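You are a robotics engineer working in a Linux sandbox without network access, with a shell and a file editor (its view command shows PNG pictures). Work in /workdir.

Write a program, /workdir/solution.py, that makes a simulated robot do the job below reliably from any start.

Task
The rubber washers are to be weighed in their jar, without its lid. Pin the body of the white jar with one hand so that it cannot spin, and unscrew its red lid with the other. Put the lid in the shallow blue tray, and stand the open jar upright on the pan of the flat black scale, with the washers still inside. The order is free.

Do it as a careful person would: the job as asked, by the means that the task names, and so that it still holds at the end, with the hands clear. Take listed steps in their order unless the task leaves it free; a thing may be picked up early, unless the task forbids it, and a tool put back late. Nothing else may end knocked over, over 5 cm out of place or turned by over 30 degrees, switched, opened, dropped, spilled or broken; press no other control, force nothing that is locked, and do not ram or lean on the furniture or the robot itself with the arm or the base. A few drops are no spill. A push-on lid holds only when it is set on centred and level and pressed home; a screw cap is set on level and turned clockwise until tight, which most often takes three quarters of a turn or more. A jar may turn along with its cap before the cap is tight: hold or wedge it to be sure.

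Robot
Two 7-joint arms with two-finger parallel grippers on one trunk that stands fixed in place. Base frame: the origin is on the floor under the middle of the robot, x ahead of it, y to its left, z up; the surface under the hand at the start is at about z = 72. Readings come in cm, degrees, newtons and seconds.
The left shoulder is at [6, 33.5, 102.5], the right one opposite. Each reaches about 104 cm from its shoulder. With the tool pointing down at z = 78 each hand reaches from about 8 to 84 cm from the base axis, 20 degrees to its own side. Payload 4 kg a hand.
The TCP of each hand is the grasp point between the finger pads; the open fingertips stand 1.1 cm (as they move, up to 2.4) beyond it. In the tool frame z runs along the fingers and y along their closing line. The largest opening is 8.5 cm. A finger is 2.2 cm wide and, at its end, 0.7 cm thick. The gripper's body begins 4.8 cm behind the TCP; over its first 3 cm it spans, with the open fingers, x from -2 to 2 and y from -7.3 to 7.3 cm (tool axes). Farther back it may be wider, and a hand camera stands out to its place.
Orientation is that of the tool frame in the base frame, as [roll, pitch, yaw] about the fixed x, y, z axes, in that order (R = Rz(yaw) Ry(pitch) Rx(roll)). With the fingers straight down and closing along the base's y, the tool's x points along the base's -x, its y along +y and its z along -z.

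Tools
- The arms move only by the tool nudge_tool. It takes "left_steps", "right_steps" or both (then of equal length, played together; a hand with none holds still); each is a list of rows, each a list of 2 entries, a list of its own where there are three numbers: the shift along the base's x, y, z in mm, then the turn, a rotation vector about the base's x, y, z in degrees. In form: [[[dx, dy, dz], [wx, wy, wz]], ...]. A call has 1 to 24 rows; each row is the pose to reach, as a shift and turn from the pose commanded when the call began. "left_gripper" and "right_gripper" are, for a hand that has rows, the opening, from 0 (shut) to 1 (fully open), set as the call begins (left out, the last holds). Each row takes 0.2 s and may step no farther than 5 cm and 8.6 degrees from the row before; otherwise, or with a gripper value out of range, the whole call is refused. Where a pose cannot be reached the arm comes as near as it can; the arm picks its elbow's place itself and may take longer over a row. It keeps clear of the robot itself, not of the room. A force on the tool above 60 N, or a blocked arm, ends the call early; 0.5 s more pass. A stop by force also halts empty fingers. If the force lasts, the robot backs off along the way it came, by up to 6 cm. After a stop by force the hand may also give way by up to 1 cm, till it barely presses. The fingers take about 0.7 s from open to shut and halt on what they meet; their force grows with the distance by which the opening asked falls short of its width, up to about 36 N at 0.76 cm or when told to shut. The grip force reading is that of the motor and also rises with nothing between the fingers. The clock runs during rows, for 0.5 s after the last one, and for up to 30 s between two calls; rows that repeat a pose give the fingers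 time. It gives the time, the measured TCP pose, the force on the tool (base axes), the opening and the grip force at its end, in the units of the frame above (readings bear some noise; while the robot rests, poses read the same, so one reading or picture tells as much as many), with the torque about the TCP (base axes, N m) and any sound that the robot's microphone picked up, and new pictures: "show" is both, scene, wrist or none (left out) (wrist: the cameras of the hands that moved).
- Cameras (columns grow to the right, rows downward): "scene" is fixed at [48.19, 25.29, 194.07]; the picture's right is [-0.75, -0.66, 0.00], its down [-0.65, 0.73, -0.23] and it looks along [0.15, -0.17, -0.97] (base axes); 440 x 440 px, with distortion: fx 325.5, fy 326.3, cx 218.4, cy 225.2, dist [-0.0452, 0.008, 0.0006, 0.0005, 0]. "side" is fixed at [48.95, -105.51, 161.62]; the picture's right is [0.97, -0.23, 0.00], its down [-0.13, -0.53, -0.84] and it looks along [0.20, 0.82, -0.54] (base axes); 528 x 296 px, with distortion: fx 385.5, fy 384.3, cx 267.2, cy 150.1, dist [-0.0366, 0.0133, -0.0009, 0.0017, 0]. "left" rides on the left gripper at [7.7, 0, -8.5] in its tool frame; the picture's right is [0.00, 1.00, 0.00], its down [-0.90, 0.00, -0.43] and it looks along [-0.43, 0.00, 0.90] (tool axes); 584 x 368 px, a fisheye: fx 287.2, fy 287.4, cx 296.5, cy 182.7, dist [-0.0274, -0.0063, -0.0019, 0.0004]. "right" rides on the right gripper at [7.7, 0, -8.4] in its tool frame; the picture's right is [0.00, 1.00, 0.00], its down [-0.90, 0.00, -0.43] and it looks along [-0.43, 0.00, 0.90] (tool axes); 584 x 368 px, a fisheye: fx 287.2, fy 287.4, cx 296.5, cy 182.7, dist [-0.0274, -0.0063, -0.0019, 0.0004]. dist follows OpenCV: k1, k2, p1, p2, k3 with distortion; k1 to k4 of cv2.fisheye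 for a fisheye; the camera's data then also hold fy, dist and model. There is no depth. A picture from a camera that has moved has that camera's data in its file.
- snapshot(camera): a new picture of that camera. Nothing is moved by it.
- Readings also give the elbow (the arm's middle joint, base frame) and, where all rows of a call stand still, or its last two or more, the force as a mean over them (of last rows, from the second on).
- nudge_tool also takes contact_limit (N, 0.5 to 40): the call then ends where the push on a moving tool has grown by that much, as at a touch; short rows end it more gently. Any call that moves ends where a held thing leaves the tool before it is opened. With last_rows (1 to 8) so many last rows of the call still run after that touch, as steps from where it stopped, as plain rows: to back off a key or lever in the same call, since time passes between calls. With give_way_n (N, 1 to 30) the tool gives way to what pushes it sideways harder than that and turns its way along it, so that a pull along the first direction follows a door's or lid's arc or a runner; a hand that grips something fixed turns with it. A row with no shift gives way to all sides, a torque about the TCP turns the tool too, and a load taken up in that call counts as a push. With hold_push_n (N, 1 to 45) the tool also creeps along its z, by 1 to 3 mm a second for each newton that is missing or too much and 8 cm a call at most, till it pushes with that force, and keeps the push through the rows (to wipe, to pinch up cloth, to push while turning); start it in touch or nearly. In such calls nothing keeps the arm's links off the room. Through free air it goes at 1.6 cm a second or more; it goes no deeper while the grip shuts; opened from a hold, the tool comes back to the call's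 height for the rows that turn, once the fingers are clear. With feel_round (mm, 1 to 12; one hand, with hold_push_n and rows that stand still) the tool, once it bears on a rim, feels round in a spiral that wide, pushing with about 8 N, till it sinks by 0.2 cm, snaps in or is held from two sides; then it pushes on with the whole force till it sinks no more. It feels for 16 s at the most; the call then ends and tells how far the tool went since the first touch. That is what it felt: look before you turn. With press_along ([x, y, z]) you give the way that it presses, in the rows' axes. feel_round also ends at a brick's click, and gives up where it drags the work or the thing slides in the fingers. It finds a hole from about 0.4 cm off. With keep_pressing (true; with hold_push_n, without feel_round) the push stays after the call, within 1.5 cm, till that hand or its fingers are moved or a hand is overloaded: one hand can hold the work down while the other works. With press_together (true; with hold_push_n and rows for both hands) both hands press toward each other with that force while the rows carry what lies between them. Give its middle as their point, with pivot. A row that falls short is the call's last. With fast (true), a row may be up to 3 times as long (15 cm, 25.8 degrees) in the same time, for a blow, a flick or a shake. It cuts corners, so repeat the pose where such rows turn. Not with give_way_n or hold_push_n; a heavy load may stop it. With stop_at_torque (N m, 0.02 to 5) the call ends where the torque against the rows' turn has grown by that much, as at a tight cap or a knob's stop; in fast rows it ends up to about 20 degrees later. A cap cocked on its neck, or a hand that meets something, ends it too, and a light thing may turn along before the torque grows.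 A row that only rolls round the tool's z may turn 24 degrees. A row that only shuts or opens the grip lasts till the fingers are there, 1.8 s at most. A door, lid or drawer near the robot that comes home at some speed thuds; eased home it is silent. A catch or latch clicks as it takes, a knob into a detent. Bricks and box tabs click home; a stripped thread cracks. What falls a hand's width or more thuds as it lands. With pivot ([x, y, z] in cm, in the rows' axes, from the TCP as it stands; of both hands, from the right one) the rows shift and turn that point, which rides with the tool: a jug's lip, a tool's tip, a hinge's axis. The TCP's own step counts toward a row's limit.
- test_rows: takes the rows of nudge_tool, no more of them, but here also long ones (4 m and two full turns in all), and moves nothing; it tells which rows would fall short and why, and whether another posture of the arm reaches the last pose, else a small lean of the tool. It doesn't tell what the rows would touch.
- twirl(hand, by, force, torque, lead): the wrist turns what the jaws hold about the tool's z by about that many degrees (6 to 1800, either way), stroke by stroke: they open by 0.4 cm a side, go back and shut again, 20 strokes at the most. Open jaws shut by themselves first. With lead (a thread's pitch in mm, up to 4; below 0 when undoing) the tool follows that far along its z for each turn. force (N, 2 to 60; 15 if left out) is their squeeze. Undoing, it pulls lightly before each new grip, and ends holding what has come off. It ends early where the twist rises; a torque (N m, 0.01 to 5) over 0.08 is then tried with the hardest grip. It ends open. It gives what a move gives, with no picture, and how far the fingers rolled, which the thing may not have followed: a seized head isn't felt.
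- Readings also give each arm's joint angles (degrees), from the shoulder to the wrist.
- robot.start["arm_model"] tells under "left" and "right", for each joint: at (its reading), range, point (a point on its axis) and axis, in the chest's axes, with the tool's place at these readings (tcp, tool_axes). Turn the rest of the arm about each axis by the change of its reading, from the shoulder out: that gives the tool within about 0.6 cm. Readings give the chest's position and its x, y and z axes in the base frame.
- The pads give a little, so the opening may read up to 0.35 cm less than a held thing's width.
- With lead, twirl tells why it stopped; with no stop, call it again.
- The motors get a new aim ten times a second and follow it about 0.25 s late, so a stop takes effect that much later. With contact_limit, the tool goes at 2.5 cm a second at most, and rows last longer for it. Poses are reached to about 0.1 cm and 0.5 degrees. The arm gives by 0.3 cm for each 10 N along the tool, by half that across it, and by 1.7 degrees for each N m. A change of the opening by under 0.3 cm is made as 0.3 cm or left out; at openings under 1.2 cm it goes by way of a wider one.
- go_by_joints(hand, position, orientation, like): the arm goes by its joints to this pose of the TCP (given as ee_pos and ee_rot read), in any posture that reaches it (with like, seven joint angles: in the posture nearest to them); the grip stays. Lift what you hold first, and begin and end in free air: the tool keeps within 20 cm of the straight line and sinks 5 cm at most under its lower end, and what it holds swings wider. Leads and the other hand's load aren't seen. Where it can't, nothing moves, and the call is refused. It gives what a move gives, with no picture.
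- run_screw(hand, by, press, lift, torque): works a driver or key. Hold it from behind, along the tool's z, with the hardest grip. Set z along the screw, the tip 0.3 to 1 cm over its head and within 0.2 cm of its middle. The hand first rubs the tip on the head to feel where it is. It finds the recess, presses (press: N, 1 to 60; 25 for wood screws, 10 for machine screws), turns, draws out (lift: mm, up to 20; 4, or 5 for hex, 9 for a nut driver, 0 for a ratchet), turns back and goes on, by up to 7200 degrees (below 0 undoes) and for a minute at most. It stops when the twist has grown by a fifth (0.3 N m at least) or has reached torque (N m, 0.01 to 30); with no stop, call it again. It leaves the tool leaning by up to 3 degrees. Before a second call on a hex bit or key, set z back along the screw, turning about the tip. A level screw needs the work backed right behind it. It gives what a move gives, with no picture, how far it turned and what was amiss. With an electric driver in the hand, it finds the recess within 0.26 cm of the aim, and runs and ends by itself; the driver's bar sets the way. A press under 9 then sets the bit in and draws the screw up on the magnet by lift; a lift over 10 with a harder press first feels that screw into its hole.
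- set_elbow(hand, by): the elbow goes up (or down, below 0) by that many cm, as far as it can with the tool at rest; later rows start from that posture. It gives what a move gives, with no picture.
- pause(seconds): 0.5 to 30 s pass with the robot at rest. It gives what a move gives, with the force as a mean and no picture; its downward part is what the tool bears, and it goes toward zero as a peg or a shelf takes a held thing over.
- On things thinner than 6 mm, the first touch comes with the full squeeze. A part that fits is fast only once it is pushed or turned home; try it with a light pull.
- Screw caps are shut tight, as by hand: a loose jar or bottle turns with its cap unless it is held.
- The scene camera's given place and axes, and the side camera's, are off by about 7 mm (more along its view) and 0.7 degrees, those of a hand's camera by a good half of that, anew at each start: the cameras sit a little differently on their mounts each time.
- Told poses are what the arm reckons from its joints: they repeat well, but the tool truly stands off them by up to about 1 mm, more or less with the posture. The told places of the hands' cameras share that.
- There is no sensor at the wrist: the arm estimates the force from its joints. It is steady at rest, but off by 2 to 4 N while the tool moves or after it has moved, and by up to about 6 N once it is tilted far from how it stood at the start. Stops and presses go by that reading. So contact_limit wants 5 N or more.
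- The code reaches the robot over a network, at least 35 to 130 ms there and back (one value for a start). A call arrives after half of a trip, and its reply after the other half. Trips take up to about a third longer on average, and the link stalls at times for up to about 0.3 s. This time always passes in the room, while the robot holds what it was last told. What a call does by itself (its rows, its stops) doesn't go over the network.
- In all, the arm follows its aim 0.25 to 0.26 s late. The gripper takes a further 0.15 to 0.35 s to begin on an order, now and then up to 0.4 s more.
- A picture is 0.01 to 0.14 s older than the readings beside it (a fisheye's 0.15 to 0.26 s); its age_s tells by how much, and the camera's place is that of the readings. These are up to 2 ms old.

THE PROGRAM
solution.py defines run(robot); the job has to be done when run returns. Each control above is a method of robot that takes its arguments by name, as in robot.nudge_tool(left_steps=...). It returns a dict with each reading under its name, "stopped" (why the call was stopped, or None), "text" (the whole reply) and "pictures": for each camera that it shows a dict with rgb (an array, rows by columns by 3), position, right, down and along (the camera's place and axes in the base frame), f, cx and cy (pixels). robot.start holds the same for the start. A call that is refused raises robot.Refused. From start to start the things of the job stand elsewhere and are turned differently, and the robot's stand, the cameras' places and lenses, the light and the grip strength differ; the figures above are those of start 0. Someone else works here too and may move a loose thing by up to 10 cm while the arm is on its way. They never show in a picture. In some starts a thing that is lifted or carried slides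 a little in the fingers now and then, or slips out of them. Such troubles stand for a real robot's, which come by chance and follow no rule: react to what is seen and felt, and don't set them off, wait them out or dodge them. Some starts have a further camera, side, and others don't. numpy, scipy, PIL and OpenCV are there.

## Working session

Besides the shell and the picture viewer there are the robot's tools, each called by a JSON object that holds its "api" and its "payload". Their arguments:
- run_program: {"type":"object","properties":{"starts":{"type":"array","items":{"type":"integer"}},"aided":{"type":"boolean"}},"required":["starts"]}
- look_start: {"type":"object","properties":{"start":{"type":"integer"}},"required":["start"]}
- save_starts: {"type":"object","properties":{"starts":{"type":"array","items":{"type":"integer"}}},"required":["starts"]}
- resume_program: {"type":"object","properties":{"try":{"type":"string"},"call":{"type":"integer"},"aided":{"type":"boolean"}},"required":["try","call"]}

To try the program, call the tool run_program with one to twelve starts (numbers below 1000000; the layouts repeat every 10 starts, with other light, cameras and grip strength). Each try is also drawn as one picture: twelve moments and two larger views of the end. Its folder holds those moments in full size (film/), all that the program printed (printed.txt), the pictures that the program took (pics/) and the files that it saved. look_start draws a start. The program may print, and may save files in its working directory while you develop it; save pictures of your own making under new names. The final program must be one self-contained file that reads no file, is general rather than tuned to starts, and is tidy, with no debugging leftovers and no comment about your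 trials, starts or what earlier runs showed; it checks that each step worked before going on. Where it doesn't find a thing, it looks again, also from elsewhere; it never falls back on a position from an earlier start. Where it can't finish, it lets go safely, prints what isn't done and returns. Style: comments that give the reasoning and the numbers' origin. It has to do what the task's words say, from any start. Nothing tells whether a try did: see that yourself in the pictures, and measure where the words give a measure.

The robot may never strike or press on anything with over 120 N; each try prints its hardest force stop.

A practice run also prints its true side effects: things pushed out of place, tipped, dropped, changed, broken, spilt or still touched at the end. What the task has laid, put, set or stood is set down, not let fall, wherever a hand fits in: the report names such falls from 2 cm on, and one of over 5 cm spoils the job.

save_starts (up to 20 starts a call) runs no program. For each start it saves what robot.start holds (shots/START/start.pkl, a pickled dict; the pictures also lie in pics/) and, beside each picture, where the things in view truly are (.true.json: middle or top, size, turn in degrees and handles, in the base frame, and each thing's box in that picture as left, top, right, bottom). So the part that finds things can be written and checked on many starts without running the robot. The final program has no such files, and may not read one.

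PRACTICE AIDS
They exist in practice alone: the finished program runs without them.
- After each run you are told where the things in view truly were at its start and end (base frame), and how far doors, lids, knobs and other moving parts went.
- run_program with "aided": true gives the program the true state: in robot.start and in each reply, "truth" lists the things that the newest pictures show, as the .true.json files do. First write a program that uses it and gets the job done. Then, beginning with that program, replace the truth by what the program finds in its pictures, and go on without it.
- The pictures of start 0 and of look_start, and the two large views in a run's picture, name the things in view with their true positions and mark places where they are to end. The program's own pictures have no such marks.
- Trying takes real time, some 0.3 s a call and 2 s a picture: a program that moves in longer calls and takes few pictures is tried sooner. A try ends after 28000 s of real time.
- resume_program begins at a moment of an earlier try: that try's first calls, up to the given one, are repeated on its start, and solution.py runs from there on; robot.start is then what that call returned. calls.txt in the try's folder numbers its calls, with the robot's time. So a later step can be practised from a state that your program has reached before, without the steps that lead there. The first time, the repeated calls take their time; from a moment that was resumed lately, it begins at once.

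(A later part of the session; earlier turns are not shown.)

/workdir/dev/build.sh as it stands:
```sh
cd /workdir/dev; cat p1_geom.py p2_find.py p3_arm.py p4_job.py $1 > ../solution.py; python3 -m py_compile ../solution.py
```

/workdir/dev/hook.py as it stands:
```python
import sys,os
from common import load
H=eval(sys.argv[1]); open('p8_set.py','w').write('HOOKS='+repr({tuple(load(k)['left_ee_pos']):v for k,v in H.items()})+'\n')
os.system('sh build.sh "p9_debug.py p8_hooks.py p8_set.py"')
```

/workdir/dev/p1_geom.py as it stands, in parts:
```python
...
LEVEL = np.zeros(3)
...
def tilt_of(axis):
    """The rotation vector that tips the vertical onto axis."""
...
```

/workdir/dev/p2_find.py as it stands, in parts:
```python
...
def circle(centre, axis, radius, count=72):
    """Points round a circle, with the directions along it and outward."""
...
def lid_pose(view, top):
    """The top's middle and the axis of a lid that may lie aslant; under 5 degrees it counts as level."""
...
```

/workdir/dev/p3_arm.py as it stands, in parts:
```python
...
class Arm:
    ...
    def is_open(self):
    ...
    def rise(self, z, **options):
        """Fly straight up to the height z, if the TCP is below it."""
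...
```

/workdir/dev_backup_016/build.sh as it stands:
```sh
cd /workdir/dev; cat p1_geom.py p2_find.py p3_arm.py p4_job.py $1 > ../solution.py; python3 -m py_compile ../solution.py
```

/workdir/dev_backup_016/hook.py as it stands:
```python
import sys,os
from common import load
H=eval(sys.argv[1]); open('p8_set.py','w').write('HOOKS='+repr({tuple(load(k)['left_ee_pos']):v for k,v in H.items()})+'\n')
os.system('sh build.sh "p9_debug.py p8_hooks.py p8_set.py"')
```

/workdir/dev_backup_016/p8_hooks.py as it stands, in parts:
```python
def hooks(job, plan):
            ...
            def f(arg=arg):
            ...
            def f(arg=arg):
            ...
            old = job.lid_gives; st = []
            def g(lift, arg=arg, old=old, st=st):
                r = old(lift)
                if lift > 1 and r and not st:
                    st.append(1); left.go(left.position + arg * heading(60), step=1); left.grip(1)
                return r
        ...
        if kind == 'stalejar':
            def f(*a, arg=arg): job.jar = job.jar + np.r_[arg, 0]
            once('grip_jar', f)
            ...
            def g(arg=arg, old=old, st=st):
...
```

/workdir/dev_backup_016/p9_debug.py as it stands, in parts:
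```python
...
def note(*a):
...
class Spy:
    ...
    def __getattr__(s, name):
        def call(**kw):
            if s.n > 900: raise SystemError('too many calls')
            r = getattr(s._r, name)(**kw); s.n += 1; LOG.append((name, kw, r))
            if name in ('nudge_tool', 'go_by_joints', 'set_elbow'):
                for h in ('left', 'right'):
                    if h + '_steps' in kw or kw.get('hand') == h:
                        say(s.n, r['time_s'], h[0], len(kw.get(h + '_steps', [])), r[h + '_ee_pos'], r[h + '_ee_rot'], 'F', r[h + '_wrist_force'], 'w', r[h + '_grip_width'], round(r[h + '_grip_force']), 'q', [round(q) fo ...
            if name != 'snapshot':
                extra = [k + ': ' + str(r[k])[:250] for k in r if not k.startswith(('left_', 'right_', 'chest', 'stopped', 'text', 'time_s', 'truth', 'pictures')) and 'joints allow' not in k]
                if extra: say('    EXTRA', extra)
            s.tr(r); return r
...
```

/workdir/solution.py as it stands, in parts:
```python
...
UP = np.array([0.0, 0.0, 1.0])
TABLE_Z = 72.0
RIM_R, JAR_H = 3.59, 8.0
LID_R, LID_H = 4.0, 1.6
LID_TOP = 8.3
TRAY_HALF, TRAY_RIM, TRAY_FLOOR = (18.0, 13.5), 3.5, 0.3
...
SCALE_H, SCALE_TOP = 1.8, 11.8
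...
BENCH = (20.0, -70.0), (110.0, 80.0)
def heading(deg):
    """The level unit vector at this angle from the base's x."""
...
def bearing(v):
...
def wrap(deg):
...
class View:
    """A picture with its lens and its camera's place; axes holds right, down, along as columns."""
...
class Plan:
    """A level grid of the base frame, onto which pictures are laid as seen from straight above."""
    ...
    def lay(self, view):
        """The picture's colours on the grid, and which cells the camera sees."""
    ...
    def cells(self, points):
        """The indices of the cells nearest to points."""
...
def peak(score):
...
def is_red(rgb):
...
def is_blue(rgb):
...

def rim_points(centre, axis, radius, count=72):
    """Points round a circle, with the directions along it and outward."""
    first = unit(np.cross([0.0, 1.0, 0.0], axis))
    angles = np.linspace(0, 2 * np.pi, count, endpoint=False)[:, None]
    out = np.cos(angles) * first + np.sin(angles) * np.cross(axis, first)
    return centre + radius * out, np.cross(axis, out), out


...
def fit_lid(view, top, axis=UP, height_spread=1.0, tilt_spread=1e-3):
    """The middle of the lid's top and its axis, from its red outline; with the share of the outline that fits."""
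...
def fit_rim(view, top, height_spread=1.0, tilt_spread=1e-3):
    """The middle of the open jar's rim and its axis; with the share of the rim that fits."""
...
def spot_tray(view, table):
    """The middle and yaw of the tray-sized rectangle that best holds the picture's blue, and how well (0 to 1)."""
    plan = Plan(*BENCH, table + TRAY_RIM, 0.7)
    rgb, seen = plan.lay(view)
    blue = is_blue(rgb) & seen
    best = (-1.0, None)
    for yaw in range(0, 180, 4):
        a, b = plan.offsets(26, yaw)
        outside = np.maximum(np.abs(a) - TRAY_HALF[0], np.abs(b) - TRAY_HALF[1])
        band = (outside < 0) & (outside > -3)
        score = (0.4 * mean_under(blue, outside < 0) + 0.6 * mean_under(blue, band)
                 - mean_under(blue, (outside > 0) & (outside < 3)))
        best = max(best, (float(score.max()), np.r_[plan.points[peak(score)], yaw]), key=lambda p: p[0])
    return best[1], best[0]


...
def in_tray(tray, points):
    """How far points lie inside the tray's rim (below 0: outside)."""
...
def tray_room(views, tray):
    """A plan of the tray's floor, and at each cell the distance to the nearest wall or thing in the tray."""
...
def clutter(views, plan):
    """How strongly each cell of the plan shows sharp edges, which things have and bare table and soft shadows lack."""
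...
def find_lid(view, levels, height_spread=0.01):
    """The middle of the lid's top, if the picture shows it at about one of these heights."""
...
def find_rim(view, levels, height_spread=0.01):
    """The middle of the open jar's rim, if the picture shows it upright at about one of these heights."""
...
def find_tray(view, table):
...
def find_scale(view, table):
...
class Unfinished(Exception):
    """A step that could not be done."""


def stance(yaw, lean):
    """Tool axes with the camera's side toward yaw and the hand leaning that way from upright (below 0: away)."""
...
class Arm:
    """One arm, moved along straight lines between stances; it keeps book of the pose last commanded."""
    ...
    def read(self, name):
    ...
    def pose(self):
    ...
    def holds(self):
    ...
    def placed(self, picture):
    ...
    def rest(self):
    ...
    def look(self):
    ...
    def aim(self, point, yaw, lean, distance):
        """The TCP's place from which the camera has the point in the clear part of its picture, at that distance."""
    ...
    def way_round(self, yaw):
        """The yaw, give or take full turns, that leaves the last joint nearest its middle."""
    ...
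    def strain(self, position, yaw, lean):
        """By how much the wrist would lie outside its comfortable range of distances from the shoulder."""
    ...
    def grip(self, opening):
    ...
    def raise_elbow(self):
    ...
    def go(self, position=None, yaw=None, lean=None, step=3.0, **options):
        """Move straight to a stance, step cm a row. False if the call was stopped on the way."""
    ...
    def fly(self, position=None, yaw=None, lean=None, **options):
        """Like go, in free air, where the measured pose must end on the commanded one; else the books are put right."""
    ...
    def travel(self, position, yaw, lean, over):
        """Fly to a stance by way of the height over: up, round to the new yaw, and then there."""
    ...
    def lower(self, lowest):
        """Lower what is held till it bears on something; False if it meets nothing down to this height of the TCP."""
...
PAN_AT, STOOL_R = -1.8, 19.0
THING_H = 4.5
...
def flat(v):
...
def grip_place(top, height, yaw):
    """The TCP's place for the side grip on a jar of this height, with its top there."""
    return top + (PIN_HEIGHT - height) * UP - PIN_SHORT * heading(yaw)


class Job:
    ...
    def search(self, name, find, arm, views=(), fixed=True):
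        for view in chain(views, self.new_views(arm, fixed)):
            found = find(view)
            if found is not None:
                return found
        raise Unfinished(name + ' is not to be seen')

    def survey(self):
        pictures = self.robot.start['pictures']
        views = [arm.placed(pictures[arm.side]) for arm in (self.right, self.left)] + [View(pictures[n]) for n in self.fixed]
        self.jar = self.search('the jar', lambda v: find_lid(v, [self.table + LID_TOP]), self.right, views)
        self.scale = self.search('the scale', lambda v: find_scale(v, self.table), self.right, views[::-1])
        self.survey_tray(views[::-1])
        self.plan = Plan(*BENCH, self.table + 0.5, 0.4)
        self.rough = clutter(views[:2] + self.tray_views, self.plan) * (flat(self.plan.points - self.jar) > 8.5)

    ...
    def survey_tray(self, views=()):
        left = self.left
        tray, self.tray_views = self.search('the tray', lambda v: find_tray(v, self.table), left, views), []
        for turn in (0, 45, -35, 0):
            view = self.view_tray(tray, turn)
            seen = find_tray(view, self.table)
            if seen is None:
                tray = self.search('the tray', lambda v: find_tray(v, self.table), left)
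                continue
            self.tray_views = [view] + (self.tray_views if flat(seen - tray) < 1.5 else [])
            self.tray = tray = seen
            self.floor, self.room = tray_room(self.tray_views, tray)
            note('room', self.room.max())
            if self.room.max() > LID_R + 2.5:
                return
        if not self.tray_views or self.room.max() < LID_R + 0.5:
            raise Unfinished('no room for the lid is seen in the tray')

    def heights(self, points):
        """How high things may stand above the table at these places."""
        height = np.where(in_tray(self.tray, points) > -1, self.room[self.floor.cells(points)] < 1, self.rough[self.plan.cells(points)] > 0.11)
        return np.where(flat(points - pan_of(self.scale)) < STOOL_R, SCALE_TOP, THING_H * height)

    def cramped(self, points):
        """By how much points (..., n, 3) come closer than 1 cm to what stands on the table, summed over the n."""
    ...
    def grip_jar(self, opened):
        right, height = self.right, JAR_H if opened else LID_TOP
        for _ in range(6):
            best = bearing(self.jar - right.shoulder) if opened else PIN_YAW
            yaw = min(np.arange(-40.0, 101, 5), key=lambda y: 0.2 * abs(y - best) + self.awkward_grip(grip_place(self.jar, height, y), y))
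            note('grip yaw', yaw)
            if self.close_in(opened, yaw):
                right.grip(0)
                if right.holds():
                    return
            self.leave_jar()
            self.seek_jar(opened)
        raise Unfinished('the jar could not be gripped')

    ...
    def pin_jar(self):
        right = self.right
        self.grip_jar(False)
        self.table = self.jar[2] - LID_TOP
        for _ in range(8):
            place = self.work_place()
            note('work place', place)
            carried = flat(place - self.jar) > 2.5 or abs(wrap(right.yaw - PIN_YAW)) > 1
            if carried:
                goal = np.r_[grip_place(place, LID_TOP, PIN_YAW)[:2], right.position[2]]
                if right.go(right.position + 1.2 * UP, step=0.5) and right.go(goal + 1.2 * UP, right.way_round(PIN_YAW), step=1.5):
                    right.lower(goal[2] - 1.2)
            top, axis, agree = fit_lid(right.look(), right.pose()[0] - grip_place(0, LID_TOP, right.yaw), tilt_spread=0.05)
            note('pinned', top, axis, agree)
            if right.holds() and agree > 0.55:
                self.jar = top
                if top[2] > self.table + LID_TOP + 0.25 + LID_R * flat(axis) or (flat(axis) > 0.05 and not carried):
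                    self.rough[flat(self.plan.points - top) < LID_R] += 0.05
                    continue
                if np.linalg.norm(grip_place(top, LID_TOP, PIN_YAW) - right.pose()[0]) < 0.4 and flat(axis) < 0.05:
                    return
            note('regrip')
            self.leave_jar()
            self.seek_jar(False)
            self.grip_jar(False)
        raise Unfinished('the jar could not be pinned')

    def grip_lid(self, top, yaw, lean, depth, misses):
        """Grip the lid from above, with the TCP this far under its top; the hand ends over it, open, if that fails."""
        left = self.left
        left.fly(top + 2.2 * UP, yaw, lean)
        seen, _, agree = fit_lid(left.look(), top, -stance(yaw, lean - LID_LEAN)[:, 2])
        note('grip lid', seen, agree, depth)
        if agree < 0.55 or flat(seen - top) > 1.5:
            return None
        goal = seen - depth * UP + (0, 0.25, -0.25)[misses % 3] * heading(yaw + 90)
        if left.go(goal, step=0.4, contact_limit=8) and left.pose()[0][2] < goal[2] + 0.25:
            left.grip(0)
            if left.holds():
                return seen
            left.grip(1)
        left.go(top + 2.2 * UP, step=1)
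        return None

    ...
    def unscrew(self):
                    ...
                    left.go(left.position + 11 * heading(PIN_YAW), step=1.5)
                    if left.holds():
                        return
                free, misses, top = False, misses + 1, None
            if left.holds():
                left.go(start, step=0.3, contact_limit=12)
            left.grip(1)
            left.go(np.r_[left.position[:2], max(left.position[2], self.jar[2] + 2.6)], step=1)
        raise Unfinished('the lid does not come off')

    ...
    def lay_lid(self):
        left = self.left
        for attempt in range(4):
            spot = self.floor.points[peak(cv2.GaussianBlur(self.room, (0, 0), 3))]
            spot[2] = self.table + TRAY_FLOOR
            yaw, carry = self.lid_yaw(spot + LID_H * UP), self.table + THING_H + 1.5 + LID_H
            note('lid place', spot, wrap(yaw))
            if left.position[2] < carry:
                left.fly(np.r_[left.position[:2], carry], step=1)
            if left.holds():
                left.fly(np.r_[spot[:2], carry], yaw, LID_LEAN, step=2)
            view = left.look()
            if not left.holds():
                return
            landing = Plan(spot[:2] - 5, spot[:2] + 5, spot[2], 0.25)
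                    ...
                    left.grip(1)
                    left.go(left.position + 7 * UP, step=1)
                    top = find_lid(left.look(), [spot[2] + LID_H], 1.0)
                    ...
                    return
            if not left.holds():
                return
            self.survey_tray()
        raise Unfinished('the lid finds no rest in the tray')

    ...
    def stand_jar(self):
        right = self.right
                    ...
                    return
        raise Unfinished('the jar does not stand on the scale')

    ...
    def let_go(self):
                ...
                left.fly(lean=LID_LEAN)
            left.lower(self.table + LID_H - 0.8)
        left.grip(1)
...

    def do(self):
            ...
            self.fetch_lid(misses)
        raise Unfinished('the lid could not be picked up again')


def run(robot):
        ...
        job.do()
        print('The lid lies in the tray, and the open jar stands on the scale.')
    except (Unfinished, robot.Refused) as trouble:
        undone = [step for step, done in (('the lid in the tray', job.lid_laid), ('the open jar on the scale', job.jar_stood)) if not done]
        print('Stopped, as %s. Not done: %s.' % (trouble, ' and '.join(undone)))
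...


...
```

```bash
cd /workdir/dev; cat > p4_job.py <<'E'


# ---------------------------------------------------------------- the job

# The right hand takes the jar from the side, as nearly level as its body allows above the table. Its pads
# lie on the straight wall, 2.4 cm under the lid, and its TCP stays a little short of the jar's axis so that
# the jar clears the gripper's body. Pointing 60 degrees to the left, it leaves the far side to the left hand.
PIN_LEAN, PIN_HEIGHT, PIN_SHORT, PIN_YAW = -68.0, 4.3, 0.4, 60.0
# Stations on the way to that grip (back, up): over all loose things, with the fingers beside the jar, there.
STATIONS = ((9, 12), (5.5, 4), (0, 0))
# The right hand's camera then stands 6 cm over the lid's near edge. The left hand stays clear of it if it
# leans away and turns no farther than this to either side.
LID_LEAN, HALF_STROKE = 25.0, 35.0
# For carrying, the fingertips reach this much deeper, past the lid's lower edge, so that it can slide a little.
CARRY_DEPTH = 0.65
# How high the jar is carried over the pan: enough for an error of 1 cm in the pan's height.
HOVER = 2.0
# Places (x, y, yaw) within easy reach from which the hand cameras together see the whole bench.
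LOOKOUTS = {'left': ((48, 28, 20), (52, 36, 50), (50, 14, -40)),
            'right': ((48, -22, 25), (52, -30, -15), (45, -25, 55))}
# Corners of the hand in the tool frame, from its given sizes: fingers, body, camera, forearm.
HAND = np.array([[x, side * y, z] for side in (-1, 0, 1) for x, y, z in (
    (-1.1, 5, 1.2), (1.1, 5, 1.2), (-1.1, 6, -2),
    (-2, 7.3, -5), (-2, 7.3, -8), (2, 7.3, -5), (-6.2, 3, -8), (-6.2, 3, -12),
    (10.4, 4, -8), (10.4, 4, -12),
    (-5, 5, -17), (-5, 5, -24), (-5, 5, -31))])


class Unfinished(Exception):
    """A step that could not be done."""


def pan_of(scale):
    return scale[:3] + PAN_AT * heading(scale[3])


def grip_place(top, height, yaw):
    """The TCP's place for the side grip on a jar of this height, with its top there."""
    return top + (PIN_HEIGHT - height) * UP - PIN_SHORT * heading(yaw)


def stand_off(station, yaw):
    """From the side grip to a station."""
    back, up = station
    return up * UP - back * heading(yaw)


class Job:
    def __init__(self, robot):
        self.robot, self.table = robot, TABLE_Z
        readings = dict(robot.start)
        self.left, self.right = Arm(robot, 'left', readings), Arm(robot, 'right', readings)
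        self.fixed = [name for name in ('scene', 'side') if name in robot.start['pictures']]
        self.jar = self.scale = self.tray = None    # the jar's top; the scale's top and the tray's rim with their yaws
        self.bench, self.rough = Plan(*BENCH, TABLE_Z + 0.5, 0.4), None    # where loose things lie on the bench
        self.floor, self.room, self.tray_views = None, None, []            # the room on the tray's floor
        self.lid_laid = self.jar_stood = False

    # ---- looking

    def new_views(self, arm, fixed):
        """Views from where the hand is, then from its lookouts; between them, the fixed cameras' if they serve."""
        yield arm.look()
        for x, y, yaw in LOOKOUTS[arm.side]:
            for name in self.fixed if fixed else ():
                yield View(self.robot.snapshot(camera=name)['pictures'][name])
            arm.travel(np.array([x, y, self.table + 36]), yaw, -35, self.table + 28)
            yield arm.look()

    def search(self, name, find, arm, views=(), fixed=True):
        """What find finds in the first view that shows it: the given ones, then new ones."""
        for view in chain(views, self.new_views(arm, fixed)):
            found = find(view)
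            if found is not None:
                return found
        raise Unfinished(name + ' is not to be seen')

    def survey(self):
        """Find the jar, the scale and the tray, and map what else lies on the bench."""
        pictures = self.robot.start['pictures']
        by_hand = [arm.placed(pictures[arm.side]) for arm in (self.right, self.left)]
        views = by_hand + [View(pictures[name]) for name in self.fixed]
        self.jar = self.search('the jar', lambda v: self.find_jar(v, opened=False, near=False), self.right, views)
        self.scale = self.search('the scale', lambda v: find_scale(v, self.table), self.right, views[::-1])
        self.survey_tray(views[::-1])
        # The jar and its shadow are left out of the map, as the jar will be moved.
        self.rough = clutter(by_hand + self.tray_views, self.bench) * (flat(self.bench.points - self.jar) > 8.5)

    def view_tray(self, tray, turn=0):
        """Take the left hand to where its camera has the whole tray in view, from 45 cm."""
        left = self.left
        yaw = bearing(tray[:3] - left.shoulder) + turn
        left.travel(left.aim(tray[:3], yaw, -25, 45), yaw, -25, self.table + 20)
        return left.look()

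    def survey_tray(self, views=()):
        """Measure the tray and map its bare floor, from more sides if one view shows too little of it."""
        def find(view):
            return find_tray(view, self.table)

        tray, self.tray_views = self.search('the tray', find, self.left, views), []
        for turn in (0, 45, -35, 0):
            view = self.view_tray(tray, turn)
            seen = find(view)
            if seen is None:
                tray = self.search('the tray', find, self.left)
                continue
            self.tray_views = [view] + (self.tray_views if flat(seen - tray) < 1.5 else [])
            self.tray = tray = seen
            self.floor, self.room = tray_room(self.tray_views, tray)
            note('room', self.room.max())
            if self.room.max() > LID_R + 2.5:  # Room for the lid and the open fingers.
                return
        if not self.tray_views or self.room.max() < LID_R + 0.5:
            raise Unfinished('no room for the lid is seen in the tray')

    def find_jar(self, view, opened, near):
        """The jar's top. An open jar may stand on the table, on the pan or on the stool."""
        if opened:
            return find_rim(view, [self.table + JAR_H + z for z in (0, SCALE_TOP, SCALE_TOP - SCALE_H)], near)
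        return find_lid(view, [self.table + LID_TOP], near)

    def seek_jar(self, opened):
        """Find the jar anew. The open jar's thin rim is too fine for the fixed cameras."""
        self.jar = self.search('the jar', lambda v: self.find_jar(v, opened, v.fisheye), self.right, fixed=not opened)

    # ---- judging stances; the costs are in cm, or weighted to count as so many cm

    def heights(self, points):
        """How high things may stand above the table at these places."""
        taken = np.where(in_tray(self.tray, points) > -1, self.room[self.floor.cells(points)] < 1,
                         self.rough[self.bench.cells(points)] > 0.11)  # Tile joints and stains stay under this.
        return np.where(flat(points - pan_of(self.scale)) < STOOL_R, SCALE_TOP, THING_H * taken)

    def awkward(self, arm, position, axes):
        """How far the hand would dip into the table or come within 1 cm of things, and strain the arm."""
        corners = position[..., None, :] + HAND @ axes.T
        height = self.heights(corners)
        too_low = np.clip(self.table + height + (height > 0) - corners[..., 2], 0, 3)
        return too_low.sum(-1) + 5 * arm.strain(position, axes)

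    def awkward_grip(self, grips, yaw):
        """The same for the side grip, with the way there."""
        return sum(self.awkward(self.right, grips + stand_off(s, yaw), stance(yaw, PIN_LEAN)) for s in STATIONS)

    def work_place(self):
        """The place for the jar's top, near where it is, with bare table under it and room for both hands."""
        tops = Plan(self.jar[:2] - 30, self.jar[:2] + 30, self.jar[2], 1.0).points
        foot = np.concatenate([circle(0, UP, radius, count)[0] for radius, count in ((1.5, 6), (3, 12), (4.5, 18))])
        rough = self.rough[self.bench.cells(tops[..., None, :] + foot)].max(-1)
        way = [self.jar + share * (tops - self.jar) for share in (0.33, 0.67, 1)]
        cost = (flat(tops - self.jar)
                + 300 * np.maximum(rough - 0.025, 0)  # Bare table shows about this much grain.
                + self.awkward_grip(grip_place(tops, LID_TOP, PIN_YAW), PIN_YAW)
                + sum(self.awkward(self.left, tops, stance(PIN_YAW + turn, LID_LEAN))
                      for turn in (-HALF_STROKE, HALF_STROKE))
                + sum(5 * np.maximum(in_tray(self.tray, p) + LID_R + 3, 0) for p in way))  # 3 cm off the tray.
        return tops[peak(-cost)]

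    def lid_yaw(self, top, axis=UP, failed=()):
        """The left hand's best yaw at a lid: clear of things and of the right hand, and unlike those that failed."""
        def cost(yaw):
            to_right_hand = flat(top + 15 * heading(yaw) - self.right.position)
            return (self.awkward(self.left, top, stance(yaw, LID_LEAN, tilt_of(axis))) + 3 * max(22 - to_right_hand, 0)
                    + 0.02 * abs(yaw - PIN_YAW) + 5 * sum(abs(wrap(yaw - other)) < 30 for other in failed))

        return self.left.way_round(min(np.arange(-90.0, 131, 10), key=cost))

    # ---- the right hand: gripping and pinning the jar

    def close_in(self, opened, yaw):
        """Bring the open jaws round the jar, aiming anew at each station; False if the jar isn't where it was."""
        right, height = self.right, JAR_H if opened else LID_TOP
        for station, leeway in zip(STATIONS, (3, 1, 0.5)):
            position = grip_place(self.jar, height, yaw) + stand_off(station, yaw)
            if station == STATIONS[0]:
                far = flat(position - right.position) > 12
                arrived = right.travel(position, yaw, PIN_LEAN, position[2] + 6 * far)
                right.raise_elbow()
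            elif station == STATIONS[1]:
                arrived = right.fly(position, step=2)
            else:
                arrived = right.fly(position, step=0.5, contact_limit=8)
            seen = self.find_jar(right.look(), opened, near=True)
            if not arrived or seen is None or np.linalg.norm(seen - self.jar) > leeway:
                return False
            if station != STATIONS[-1]:
                self.jar = seen
        return True

    def leave_jar(self):
        """Open the right hand and draw it back by way of the stations, or straight up if the arm is cramped."""
        right = self.right
        right.grip(1)
        start, offsets = right.position, np.array([stand_off(s, right.yaw) for s in STATIONS])
        if right.strain(start + offsets[0], right.axes) > 2:
            offsets *= UP
        right.go(start + offsets[1], step=0.7)
        right.fly(start + offsets[0])

    def grip_jar(self, opened):
        """Grip the jar's body: the shut jar as it is to be pinned, the open one straight from the shoulder."""
        right, height = self.right, JAR_H if opened else LID_TOP
        for _ in range(6):
            best = bearing(self.jar - right.shoulder) if opened else PIN_YAW
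            yaw = min(np.arange(-40.0, 101, 5),
                      key=lambda y: 0.2 * abs(y - best) + self.awkward_grip(grip_place(self.jar, height, y), y))
            note('grip yaw', yaw)
            if self.close_in(opened, yaw):
                right.grip(0)
                if right.holds():
                    return
            self.leave_jar()
            self.seek_jar(opened)
        raise Unfinished('the jar could not be gripped')

    def pin_jar(self):
        """Grip the shut jar, carry it low to the work place, and hold it upright on the table there."""
        right = self.right
        self.grip_jar(opened=False)
        self.table = self.jar[2] - LID_TOP
        for _ in range(10):
            place = self.work_place()
            note('work place', place)
            carried = flat(place - self.jar) > 2.5 or abs(wrap(right.yaw - PIN_YAW)) > 1
            if carried:
                lift, goal = 1.2 * UP, np.r_[grip_place(place, LID_TOP, PIN_YAW)[:2], right.position[2]]
                if right.go(right.position + lift, step=0.5) and right.go(goal + lift, right.way_round(PIN_YAW), step=1.5):
                    right.lower(goal[2] - 1.2)
            top, axis, fits = fit_lid(right.look(), right.pose()[0] - grip_place(0, LID_TOP, right.yaw))
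            note('pinned', top, axis, fits)
            if right.holds() and fits > 0.55:
                self.jar, upright = top, flat(axis) < 0.05
                if top[2] > self.table + LID_TOP + 0.25 + LID_R * flat(axis) or not (upright or carried):
                    self.rough[flat(self.bench.points - top) < LID_R] += 0.05  # It stands on something unseen.
                    continue
                if upright and np.linalg.norm(grip_place(top, LID_TOP, PIN_YAW) - right.pose()[0]) < 0.4:
                    return
            note('regrip')
            self.leave_jar()  # It has slid or tipped in the fingers; let go on the table, it rights itself.
            self.seek_jar(opened=False)
            self.grip_jar(opened=False)
        raise Unfinished('the jar could not be pinned')

    def rim_in_hand(self, view):
        """From the right TCP to the middle of the open jar's rim; None if the hand holds no open jar."""
        right = self.right
        usual = right.position - grip_place(0, JAR_H, right.yaw)
        top, fits = max((fit_rim(view, usual - slid * UP, tilt_spread=0.1) for slid in (0, 1.2, 2.4)),
                        key=lambda fit: fit[1])
        note('in hand', top - usual, fits)
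        return top - right.position if fits > 0.7 and right.holds() else None

    # ---- the left hand: the lid

    def grip_lid(self, top, axis, yaw, depth, misses):
        """Grip the lid along its axis, with the TCP this far under its top, and give the top as last seen.

        None if that fails; the hand is then open and over the lid.
        """
        left, over = self.left, top + 2.2 * axis  # From there the fingertips clear the lid by 0.7 cm.
        left.fly(over, yaw, LID_LEAN, tilt_of(axis))
        seen, _, fits = fit_lid(left.look(), top, axis)
        note('grip lid', seen, fits, depth)
        if fits < 0.55 or flat(seen - top) > 1.5:
            return None
        # After a miss the aim moves to either side, by the jaws' clearance.
        goal = seen - depth * axis + (0, 0.25, -0.25)[misses % 3] * left.axes[:, 1]
        left.go(goal, step=0.4, contact_limit=8)
        if (left.pose()[0] - goal) @ axis < 0.7:  # A finger that lands on the lid stops twice as far short.
            left.grip(0)
            if left.holds():
                return seen
            left.grip(1)
        left.go(over, step=1)
        return None

    def lid_gives(self, lift, **options):
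        """Lift the lid and tell whether it came freely: a thread that still holds draws the right hand up too."""
        left, right = self.left, self.right
        level = right.pose()[0][2]
        arrived = left.go(left.position + lift * UP, step=0.3, **options)
        left.rest()
        note('pull', right.pose()[0][2] - level)
        # Both arms give alike, so the right one would follow by up to half of the lift.
        return arrived and left.holds() and right.pose()[0][2] < level + 0.08

    def unscrew(self):
        """Turn the lid anticlockwise, stroke by stroke, till it is loose; then grip it deeper and lift it aside."""
        left, top, axis, loose, misses = self.left, None, UP, False, 0
        middle = left.way_round(PIN_YAW)
        for _ in range(20):
            if top is None:
                left.travel(self.jar + 6 * heading(PIN_YAW) + 12 * UP, middle, LID_LEAN, self.table + 20)
                view = left.look()
                top = find_lid(view, [self.jar[2]], near=True)
                if top is not None and top[2] > self.jar[2] - 2:
                    top, axis = lid_pose(view, top)
                elif self.rim_in_hand(self.right.look()) is not None:
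                    return  # The jar is open, and the lid has slipped from the fingers: it is fetched later.
                else:
                    top, axis = self.jar, UP
            yaw, depth = (middle, CARRY_DEPTH / (1 + misses)) if loose else (middle - HALF_STROKE, 0.0)
            top = self.grip_lid(top, axis, yaw, depth, misses)
            if top is None:
                misses += 1
                continue
            if not loose:  # The hand rises with the thread, whose pitch is about 0.35 cm.
                left.go(left.position + 0.35 * 2 * HALF_STROKE / 360 * axis, middle + HALF_STROKE)
            gripped = left.position
            gave = self.lid_gives(0.6)  # So short a pull stays at 10 N, by the two arms' give.
            if loose:
                if gave and self.lid_gives(2.4, contact_limit=8):
                    left.go(left.position + 11 * heading(PIN_YAW), step=1.5)
                    if left.holds():
                        return
                # A lid that has slipped out is still loose; one that has held on gets another stroke.
                gave, misses, top = not left.holds(), misses + 1, None
            loose = gave
            if left.holds():
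                left.go(gripped, step=0.3, contact_limit=12)
            left.grip(1)
            left.go(left.position + 2.6 * axis, step=1)
        raise Unfinished('the lid does not come off')

    def lay_lid(self):
        """Set the lid down where the tray has most room, and see that it lies there. It may slip out on the way."""
        left = self.left
        for attempt in range(4):
            spot = self.floor.points[peak(cv2.GaussianBlur(self.room, (0, 0), 3))]
            top = np.r_[spot[:2], self.table + TRAY_FLOOR + LID_H]
            carry = self.table + THING_H + 1.5 + LID_H  # Low, in case it slips: 1.5 cm over the fittings.
            note('lid place', top)
            left.rise(carry, step=1)
            if left.holds():
                left.fly(np.r_[top[:2], carry], self.lid_yaw(top), LID_LEAN, LEVEL, step=2)
            view = left.look()
            if not left.holds():
                return
            # The tray may have been moved: beneath the lid, all must be blue floor or the lid's own red.
            beneath = Plan(top[:2] - 5, top[:2] + 5, top[2] - LID_H, 0.25)
            rgb, seen = beneath.lay(view)
            rgb = rgb[seen & (flat(beneath.points - top) < LID_R + 0.5)]
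            note('landing', is_blue(rgb).mean(), is_red(rgb).mean())
            if (is_blue(rgb) | is_red(rgb)).mean() > 0.9 or attempt > 1:
                left.go(top + 0.8 * UP, step=0.5, contact_limit=6)
                if left.lower(top[2] - 0.8 - CARRY_DEPTH) and left.position[2] < top[2] + 1.5:
                    left.grip(1)
                    left.go(left.position + 7 * UP, step=1)
                    laid = find_lid(left.look(), [top[2]], near=True)
                    self.lid_laid = laid is not None and in_tray(self.tray, laid) > LID_R - 0.5 and laid[2] < top[2] + 0.8
                    return
            if not left.holds():
                return
            self.survey_tray()
        raise Unfinished('the lid finds no rest in the tray')

    def fetch_lid(self, failed):
        """Try to pick up a lid that has fallen or lies badly; the yaw is added to failed, for a further try."""
        left = self.left
        levels = [self.table + LID_H + z for z in (0, THING_H / 2, THING_H)]
        top = self.search('the lid', lambda v: find_lid(v, levels, near=True), left)
        left.travel(top + 12 * UP, self.lid_yaw(top, UP, failed), LID_LEAN, self.table + 22)
        view = left.look()
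        top = find_lid(view, [top[2]] + levels, near=True)
        if top is not None:
            top, axis = lid_pose(view, top)
            yaw = self.lid_yaw(top, axis, failed)
            note('fallen', top, axis, yaw)
            left.fly(top + 9 * axis, yaw, LID_LEAN, tilt_of(axis))
            # The fingertips stay 0.15 cm off the ground that the lid lies on.
            if self.grip_lid(top, axis, yaw, -0.1, len(failed)) is None:
                failed.append(yaw)

    def lid_left_tray(self):
        """Whether the left camera now shows the lid outside the tray."""
        view = self.left.look()
        tray, top = find_tray(view, self.table), find_lid(view, [self.table + TRAY_FLOOR + LID_H], near=True)
        return tray is not None and top is not None and in_tray(tray, top) < 0

    # ---- the right hand: the jar onto the scale

    def beside_scale(self):
        """Places for the TCP, the easiest first, with the yaw, from which the scale shows beside the held jar.

        At 27 cm from the pan the jar is clear of the stool, and seen aslant the pan's gloss doesn't glare.
        """
        pan = pan_of(self.scale)
        yaw = self.right.way_round(bearing(pan - self.right.shoulder))
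        places = [pan + (PIN_HEIGHT + HOVER) * UP - 27 * heading(yaw - aside) for aside in (42, 52, 62, 32)]
        return sorted(places, key=lambda p: self.right.strain(p, stance(yaw, PIN_LEAN))), yaw

    def carry_to_scale(self):
        """Carry the jar beside the scale, measure the scale anew from there, and give the last view."""
        right = self.right
        places, yaw = self.beside_scale()
        for place in places:
            # Away from the stool the jar stays low, just over the fittings, in case it slips; then it rises.
            by_stool = flat(self.scale[:3] - right.position) < STOOL_R + 7
            z = max(place[2] if by_stool else self.table + PIN_HEIGHT + THING_H, right.position[2])
            for point, turned in ((np.r_[right.position[:2], z], None), (np.r_[place[:2], z], yaw), (place, yaw)):
                if right.holds() and np.linalg.norm(point - right.position) > 0.2:
                    right.fly(point, turned, step=1.5)
            view = right.look()
            seen = find_scale(view, self.table)
            if seen is not None:
                self.scale = seen
            if seen is not None or not right.holds():
                return view
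        self.scale = self.search('the scale', lambda v: find_scale(v, self.table), self.left)
        return view

    def stand_jar(self):
        """Stand the open jar on the pan's middle. The aim goes by its rim, as it may slide in the fingers."""
        right = self.right
        for _ in range(6):
            if not right.holds() or self.rim_in_hand(right.look()) is None:
                self.put_jar_down()
                self.seek_jar(opened=True)
                self.grip_jar(opened=True)
            rim = self.rim_in_hand(self.carry_to_scale())
            if rim is None:
                continue
            pan = pan_of(self.scale)
            hover = pan + (JAR_H + HOVER) * UP - rim
            if hover[2] > right.position[2] + 0.4:
                right.rise(hover[2], step=1)
            if not right.fly(hover, right.way_round(bearing(pan - right.shoulder)), step=1.5):
                continue
            rim = self.rim_in_hand(right.look())
            if rim is None:
                continue
            goal = pan + JAR_H * UP - rim
            right.go(goal + 0.8 * UP, step=0.5, contact_limit=6)
            if right.lower(goal[2] - 1.0):
                note('contact', right.position[2] - goal[2])
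                self.leave_jar()
                self.jar_stood = self.jar_on_pan()
                if self.jar_stood:
                    return
        raise Unfinished('the jar does not stand on the scale')

    def jar_on_pan(self):
        """Whether the jar, seen from beside the scale, stands upright with its whole foot on the pan."""
        places, yaw = self.beside_scale()
        self.right.fly(places[0] + 8 * UP, yaw)
        view = self.right.look()
        seen = find_scale(view, self.table)
        if seen is not None:
            self.scale = seen
        pan = pan_of(self.scale)
        top = find_rim(view, [pan[2] + JAR_H], near=True)
        note('on pan', seen is not None, top is not None and top - pan)
        return top is not None and flat(top - pan) < 2.5 and abs(top[2] - JAR_H - pan[2]) < 0.8

    def put_jar_down(self):
        """Let go of the jar, if it is held, only after lowering it onto whatever is beneath."""
        if self.right.holds():
            self.right.lower(self.table + PIN_HEIGHT - 1.2)
        self.leave_jar()

    # ---- the whole

    def do(self):
        self.survey()
        self.pin_jar()
        self.unscrew()
        failed_yaws = []
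        for _ in range(8):  # A lid that has slipped is fetched once the jar and the right hand are out of the way.
            if self.left.holds():
                self.lay_lid()
            self.left.grip(1)
            self.view_tray(self.tray)
            self.jar_stood = self.jar_stood and self.jar_on_pan()
            if not self.jar_stood:
                self.stand_jar()
            self.lid_laid = self.lid_laid and not self.lid_left_tray()
            if self.lid_laid:
                return
            self.fetch_lid(failed_yaws)
        raise Unfinished('the lid could not be picked up again')

    def let_go(self):
        """Set down whatever is still held, and take the hands clear."""
        left = self.left
        if left.holds():
            left.lower(self.table + LID_H - 0.8 - CARRY_DEPTH)
        left.grip(1)
        left.rise(self.table + 28)
        if not self.right.is_open():
            self.put_jar_down()


def run(robot):
    job = Job(robot)
    try:
        job.do()
        print('The lid lies in the tray, and the open jar stands on the scale.')
    except (Unfinished, robot.Refused) as trouble:
        steps = (('the lid in the tray', job.lid_laid), ('the open jar on the scale', job.jar_stood))
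        print('Stopped: %s. Not done: %s.' % (trouble, ' and '.join(step for step, done in steps if not done)))
        job.let_go()
E
sed -i 's/rim_points/circle/g' p8_hooks.py
python3 - <<'E'
s=open('/workdir/dev/p8_hooks.py').read()
s=s.replace("def g(lift, arg=arg, old=old, st=st):\n                r = old(lift)","def g(lift, arg=arg, old=old, st=st, **k):\n                r = old(lift, **k)")
s=s.replace("st.append(1); left.go(left.position + arg * heading(60), step=1); left.grip(1)","st.append(1); left.go(left.position + (arg * heading(60) if np.ndim(arg) == 0 else arg[0] * heading(arg[1])), step=1); left.grip(1)")
s=s.replace("def f(*a, arg=arg): job.jar","def f(*a, arg=arg, **k): job.jar")
open('/workdir/dev/p8_hooks.py','w').write(s)
E
sh build.sh p9_debug.py; python3 -m pyflakes ../solution.py 2>&1 | head; awk 'length>120' ../solution.py | grep -v "say(\|extra\|Spy\|s._r\|t\['name\|o is None" | cut -c1-60; ls; grep -h "lid \[5\|lid \[4" ../runs/015_start9/trace.txt | grep TRUE | head -20
```

```text
python3.13: No module named pyflakes
                if right.go(right.position + lift, step=0.5)
                    self.lid_laid = laid is not None and in_
base.py
build.sh
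collect.py
common.py
e1.py
e2.py
e3.py
hook.py
lib.py
lidviews.pkl
old_job.py
old_job2.py
p1_geom.py
p2_find.py
p3_arm.py
p4_job.py
p8_hooks.py
p8_set.py
p9_debug.py
rep.py
replay.py
scale_c.pkl
slips.py
t1.py
t2.py
t3.py
t_all.py
t_cal.py
t_cal2.py
t_find.py
t_hand.py
t_learn.py
t_map.py
t_rim.py
t_sc.py
t_scale.py
v19.py
v_hover.py
v_neck.py
v_sc.py
v_splat.py
      TRUE washer jar lid [54.0, -3.0, 80.7] -65.0 0
      TRUE washer jar lid [54.1, -2.9, 79.8] -65.0 0
      TRUE washer jar lid [54.0, -3.0, 79.9] 5.0 0
      TRUE washer jar lid [54.0, -2.9, 80.1] 5.0 0
      TRUE washer jar lid [54.0, -3.0, 79.9] 5.0 0
      TRUE washer jar lid [54.0, -3.0, 79.9] 74.0 0
      TRUE washer jar lid [54.0, -2.9, 80.2] 74.0 0
      TRUE washer jar lid [54.0, -3.0, 80.0] 75.0 0
      TRUE washer jar lid [54.0, -2.9, 80.0] 144.0 0
      TRUE washer jar lid [53.9, -2.9, 80.2] 144.0 0
      TRUE washer jar lid [54.0, -3.0, 80.0] 144.0 0
      TRUE washer jar lid [54.0, -2.9, 80.1] -146.0 0
      TRUE washer jar lid [53.9, -2.9, 80.7] -146.0 0
      TRUE washer jar lid [54.0, -3.0, 80.1] -146.0 0
      TRUE washer jar lid [54.1, -2.9, 80.5] -146.0 0
      TRUE washer jar lid [54.0, -2.9, 83.0] -146.0 0
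      TRUE washer jar lid [59.5, 6.5, 83.0] -146.0 0
```

```bash
cd /workdir/dev; python3 - <<'E'
s=open('p4_job.py').read()
def rep(a,b):
    global s
    assert s.count(a)==1,(a,s.count(a)); s=s.replace(a,b)
rep("left.lower(top[2] - 0.8 - CARRY_DEPTH)","left.lower(top[2] - 0.8)")
rep("left.lower(self.table + LID_H - 0.8 - CARRY_DEPTH)","left.lower(self.table + LID_H - 0.8)")
rep("        # Both arms give alike, so the right one would follow by up to half of the lift.\n","        # By the arms' stated give, the right hand would follow by a third of the lift, 0.2 cm or more.\n")
rep("# So short a pull stays at 10 N, by the two arms' give.","# Against the thread, the arms' give keeps this pull to 13 N.")
rep("""                lift, goal = 1.2 * UP, np.r_[grip_place(place, LID_TOP, PIN_YAW)[:2], right.position[2]]
                if right.go(right.position + lift, step=0.5) and right.go(goal + lift, right.way_round(PIN_YAW), step=1.5):
                    right.lower(goal[2] - 1.2)
""","""                start = right.position
                over = np.r_[grip_place(place, LID_TOP, PIN_YAW)[:2], start[2] + 1.2]
                if right.go(start + 1.2 * UP, step=0.5) and right.go(over, right.way_round(PIN_YAW), step=1.5):
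                    right.lower(start[2] - 1.2)
""")
rep("""                    self.lid_laid = laid is not None and in_tray(self.tray, laid) > LID_R - 0.5 and laid[2] < top[2] + 0.8
""","""                    self.lid_laid = (laid is not None and in_tray(self.tray, laid) > LID_R - 0.5
                                     and laid[2] < top[2] + 0.8)
""")
open('p4_job.py','w').write(s)
E
cat t_all.py; cat t_cal2.py | head -30
python3 hook.py "{21:[('rim',1.5)],22:[('taps',6)],24:[('mouth',0.7),('staletray',(5,-8))],25:[('mouth',(0.8,240))],26:[('mouth',(0.8,150))],27:[('rim',-1.5)]}"
```

```text
from common import *
exec(open('lib.py').read())
note=lambda *a:None
from multiprocessing import Pool
def one(i):
    s=load(i); T=truth(i); o={}
    for c in ('scene','side','right','left'):
        v=View(s['pictures'][c]) if c in('scene','side') else wrist(s,c)
        l=find_lid(v,[80.3]); t=find_tray(v,72); sc=find_scale(v,72)
        pan=np.array(T['kitchen scale pan']['top'])
        o[c]=[np.nan if l is None else np.linalg.norm(l[:2]-T['washer jar']['centre'][:2]), np.nan if t is None else np.linalg.norm(t[:2]-T['stock tray']['centre'][:2]), np.nan if sc is None else np.linalg.norm((sc[:3]+PAN_AT*heading(sc[3])-pan)[:2])]
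    return o
PAN_AT=-1.8
if __name__=='__main__':
    R=Pool(8).map(one,range(40))
    for c in R[0]:
        a=np.array([r[c] for r in R]); print(c,'found',(~np.isnan(a)).sum(0),'mean',np.nanmean(a,0).round(2),'max',np.nanmax(a,0).round(2))
    print('none w/o side',[[i for i,r in enumerate(R) if all(np.isnan(r[c][k]) for c in('scene','left','right'))] for k in range(3)])
from replay import *
for h in('left','right'):
    out=[]
    for i in range(40):
        s=load(i); v=View(s['pictures'][h]); R=Rotation.from_euler('xyz',s[h+'_ee_rot'],degrees=True).as_matrix(); p=np.array(s[h+'_ee_pos'])
        m=calibrate_mount([v],(v.position-p)@R,R.T@v.axes); out.append(f'{m[2]:.2f}/{np.linalg.norm(m[0]-(v.position-p)@R):.1f}')
    print(h,' '.join(out))
```

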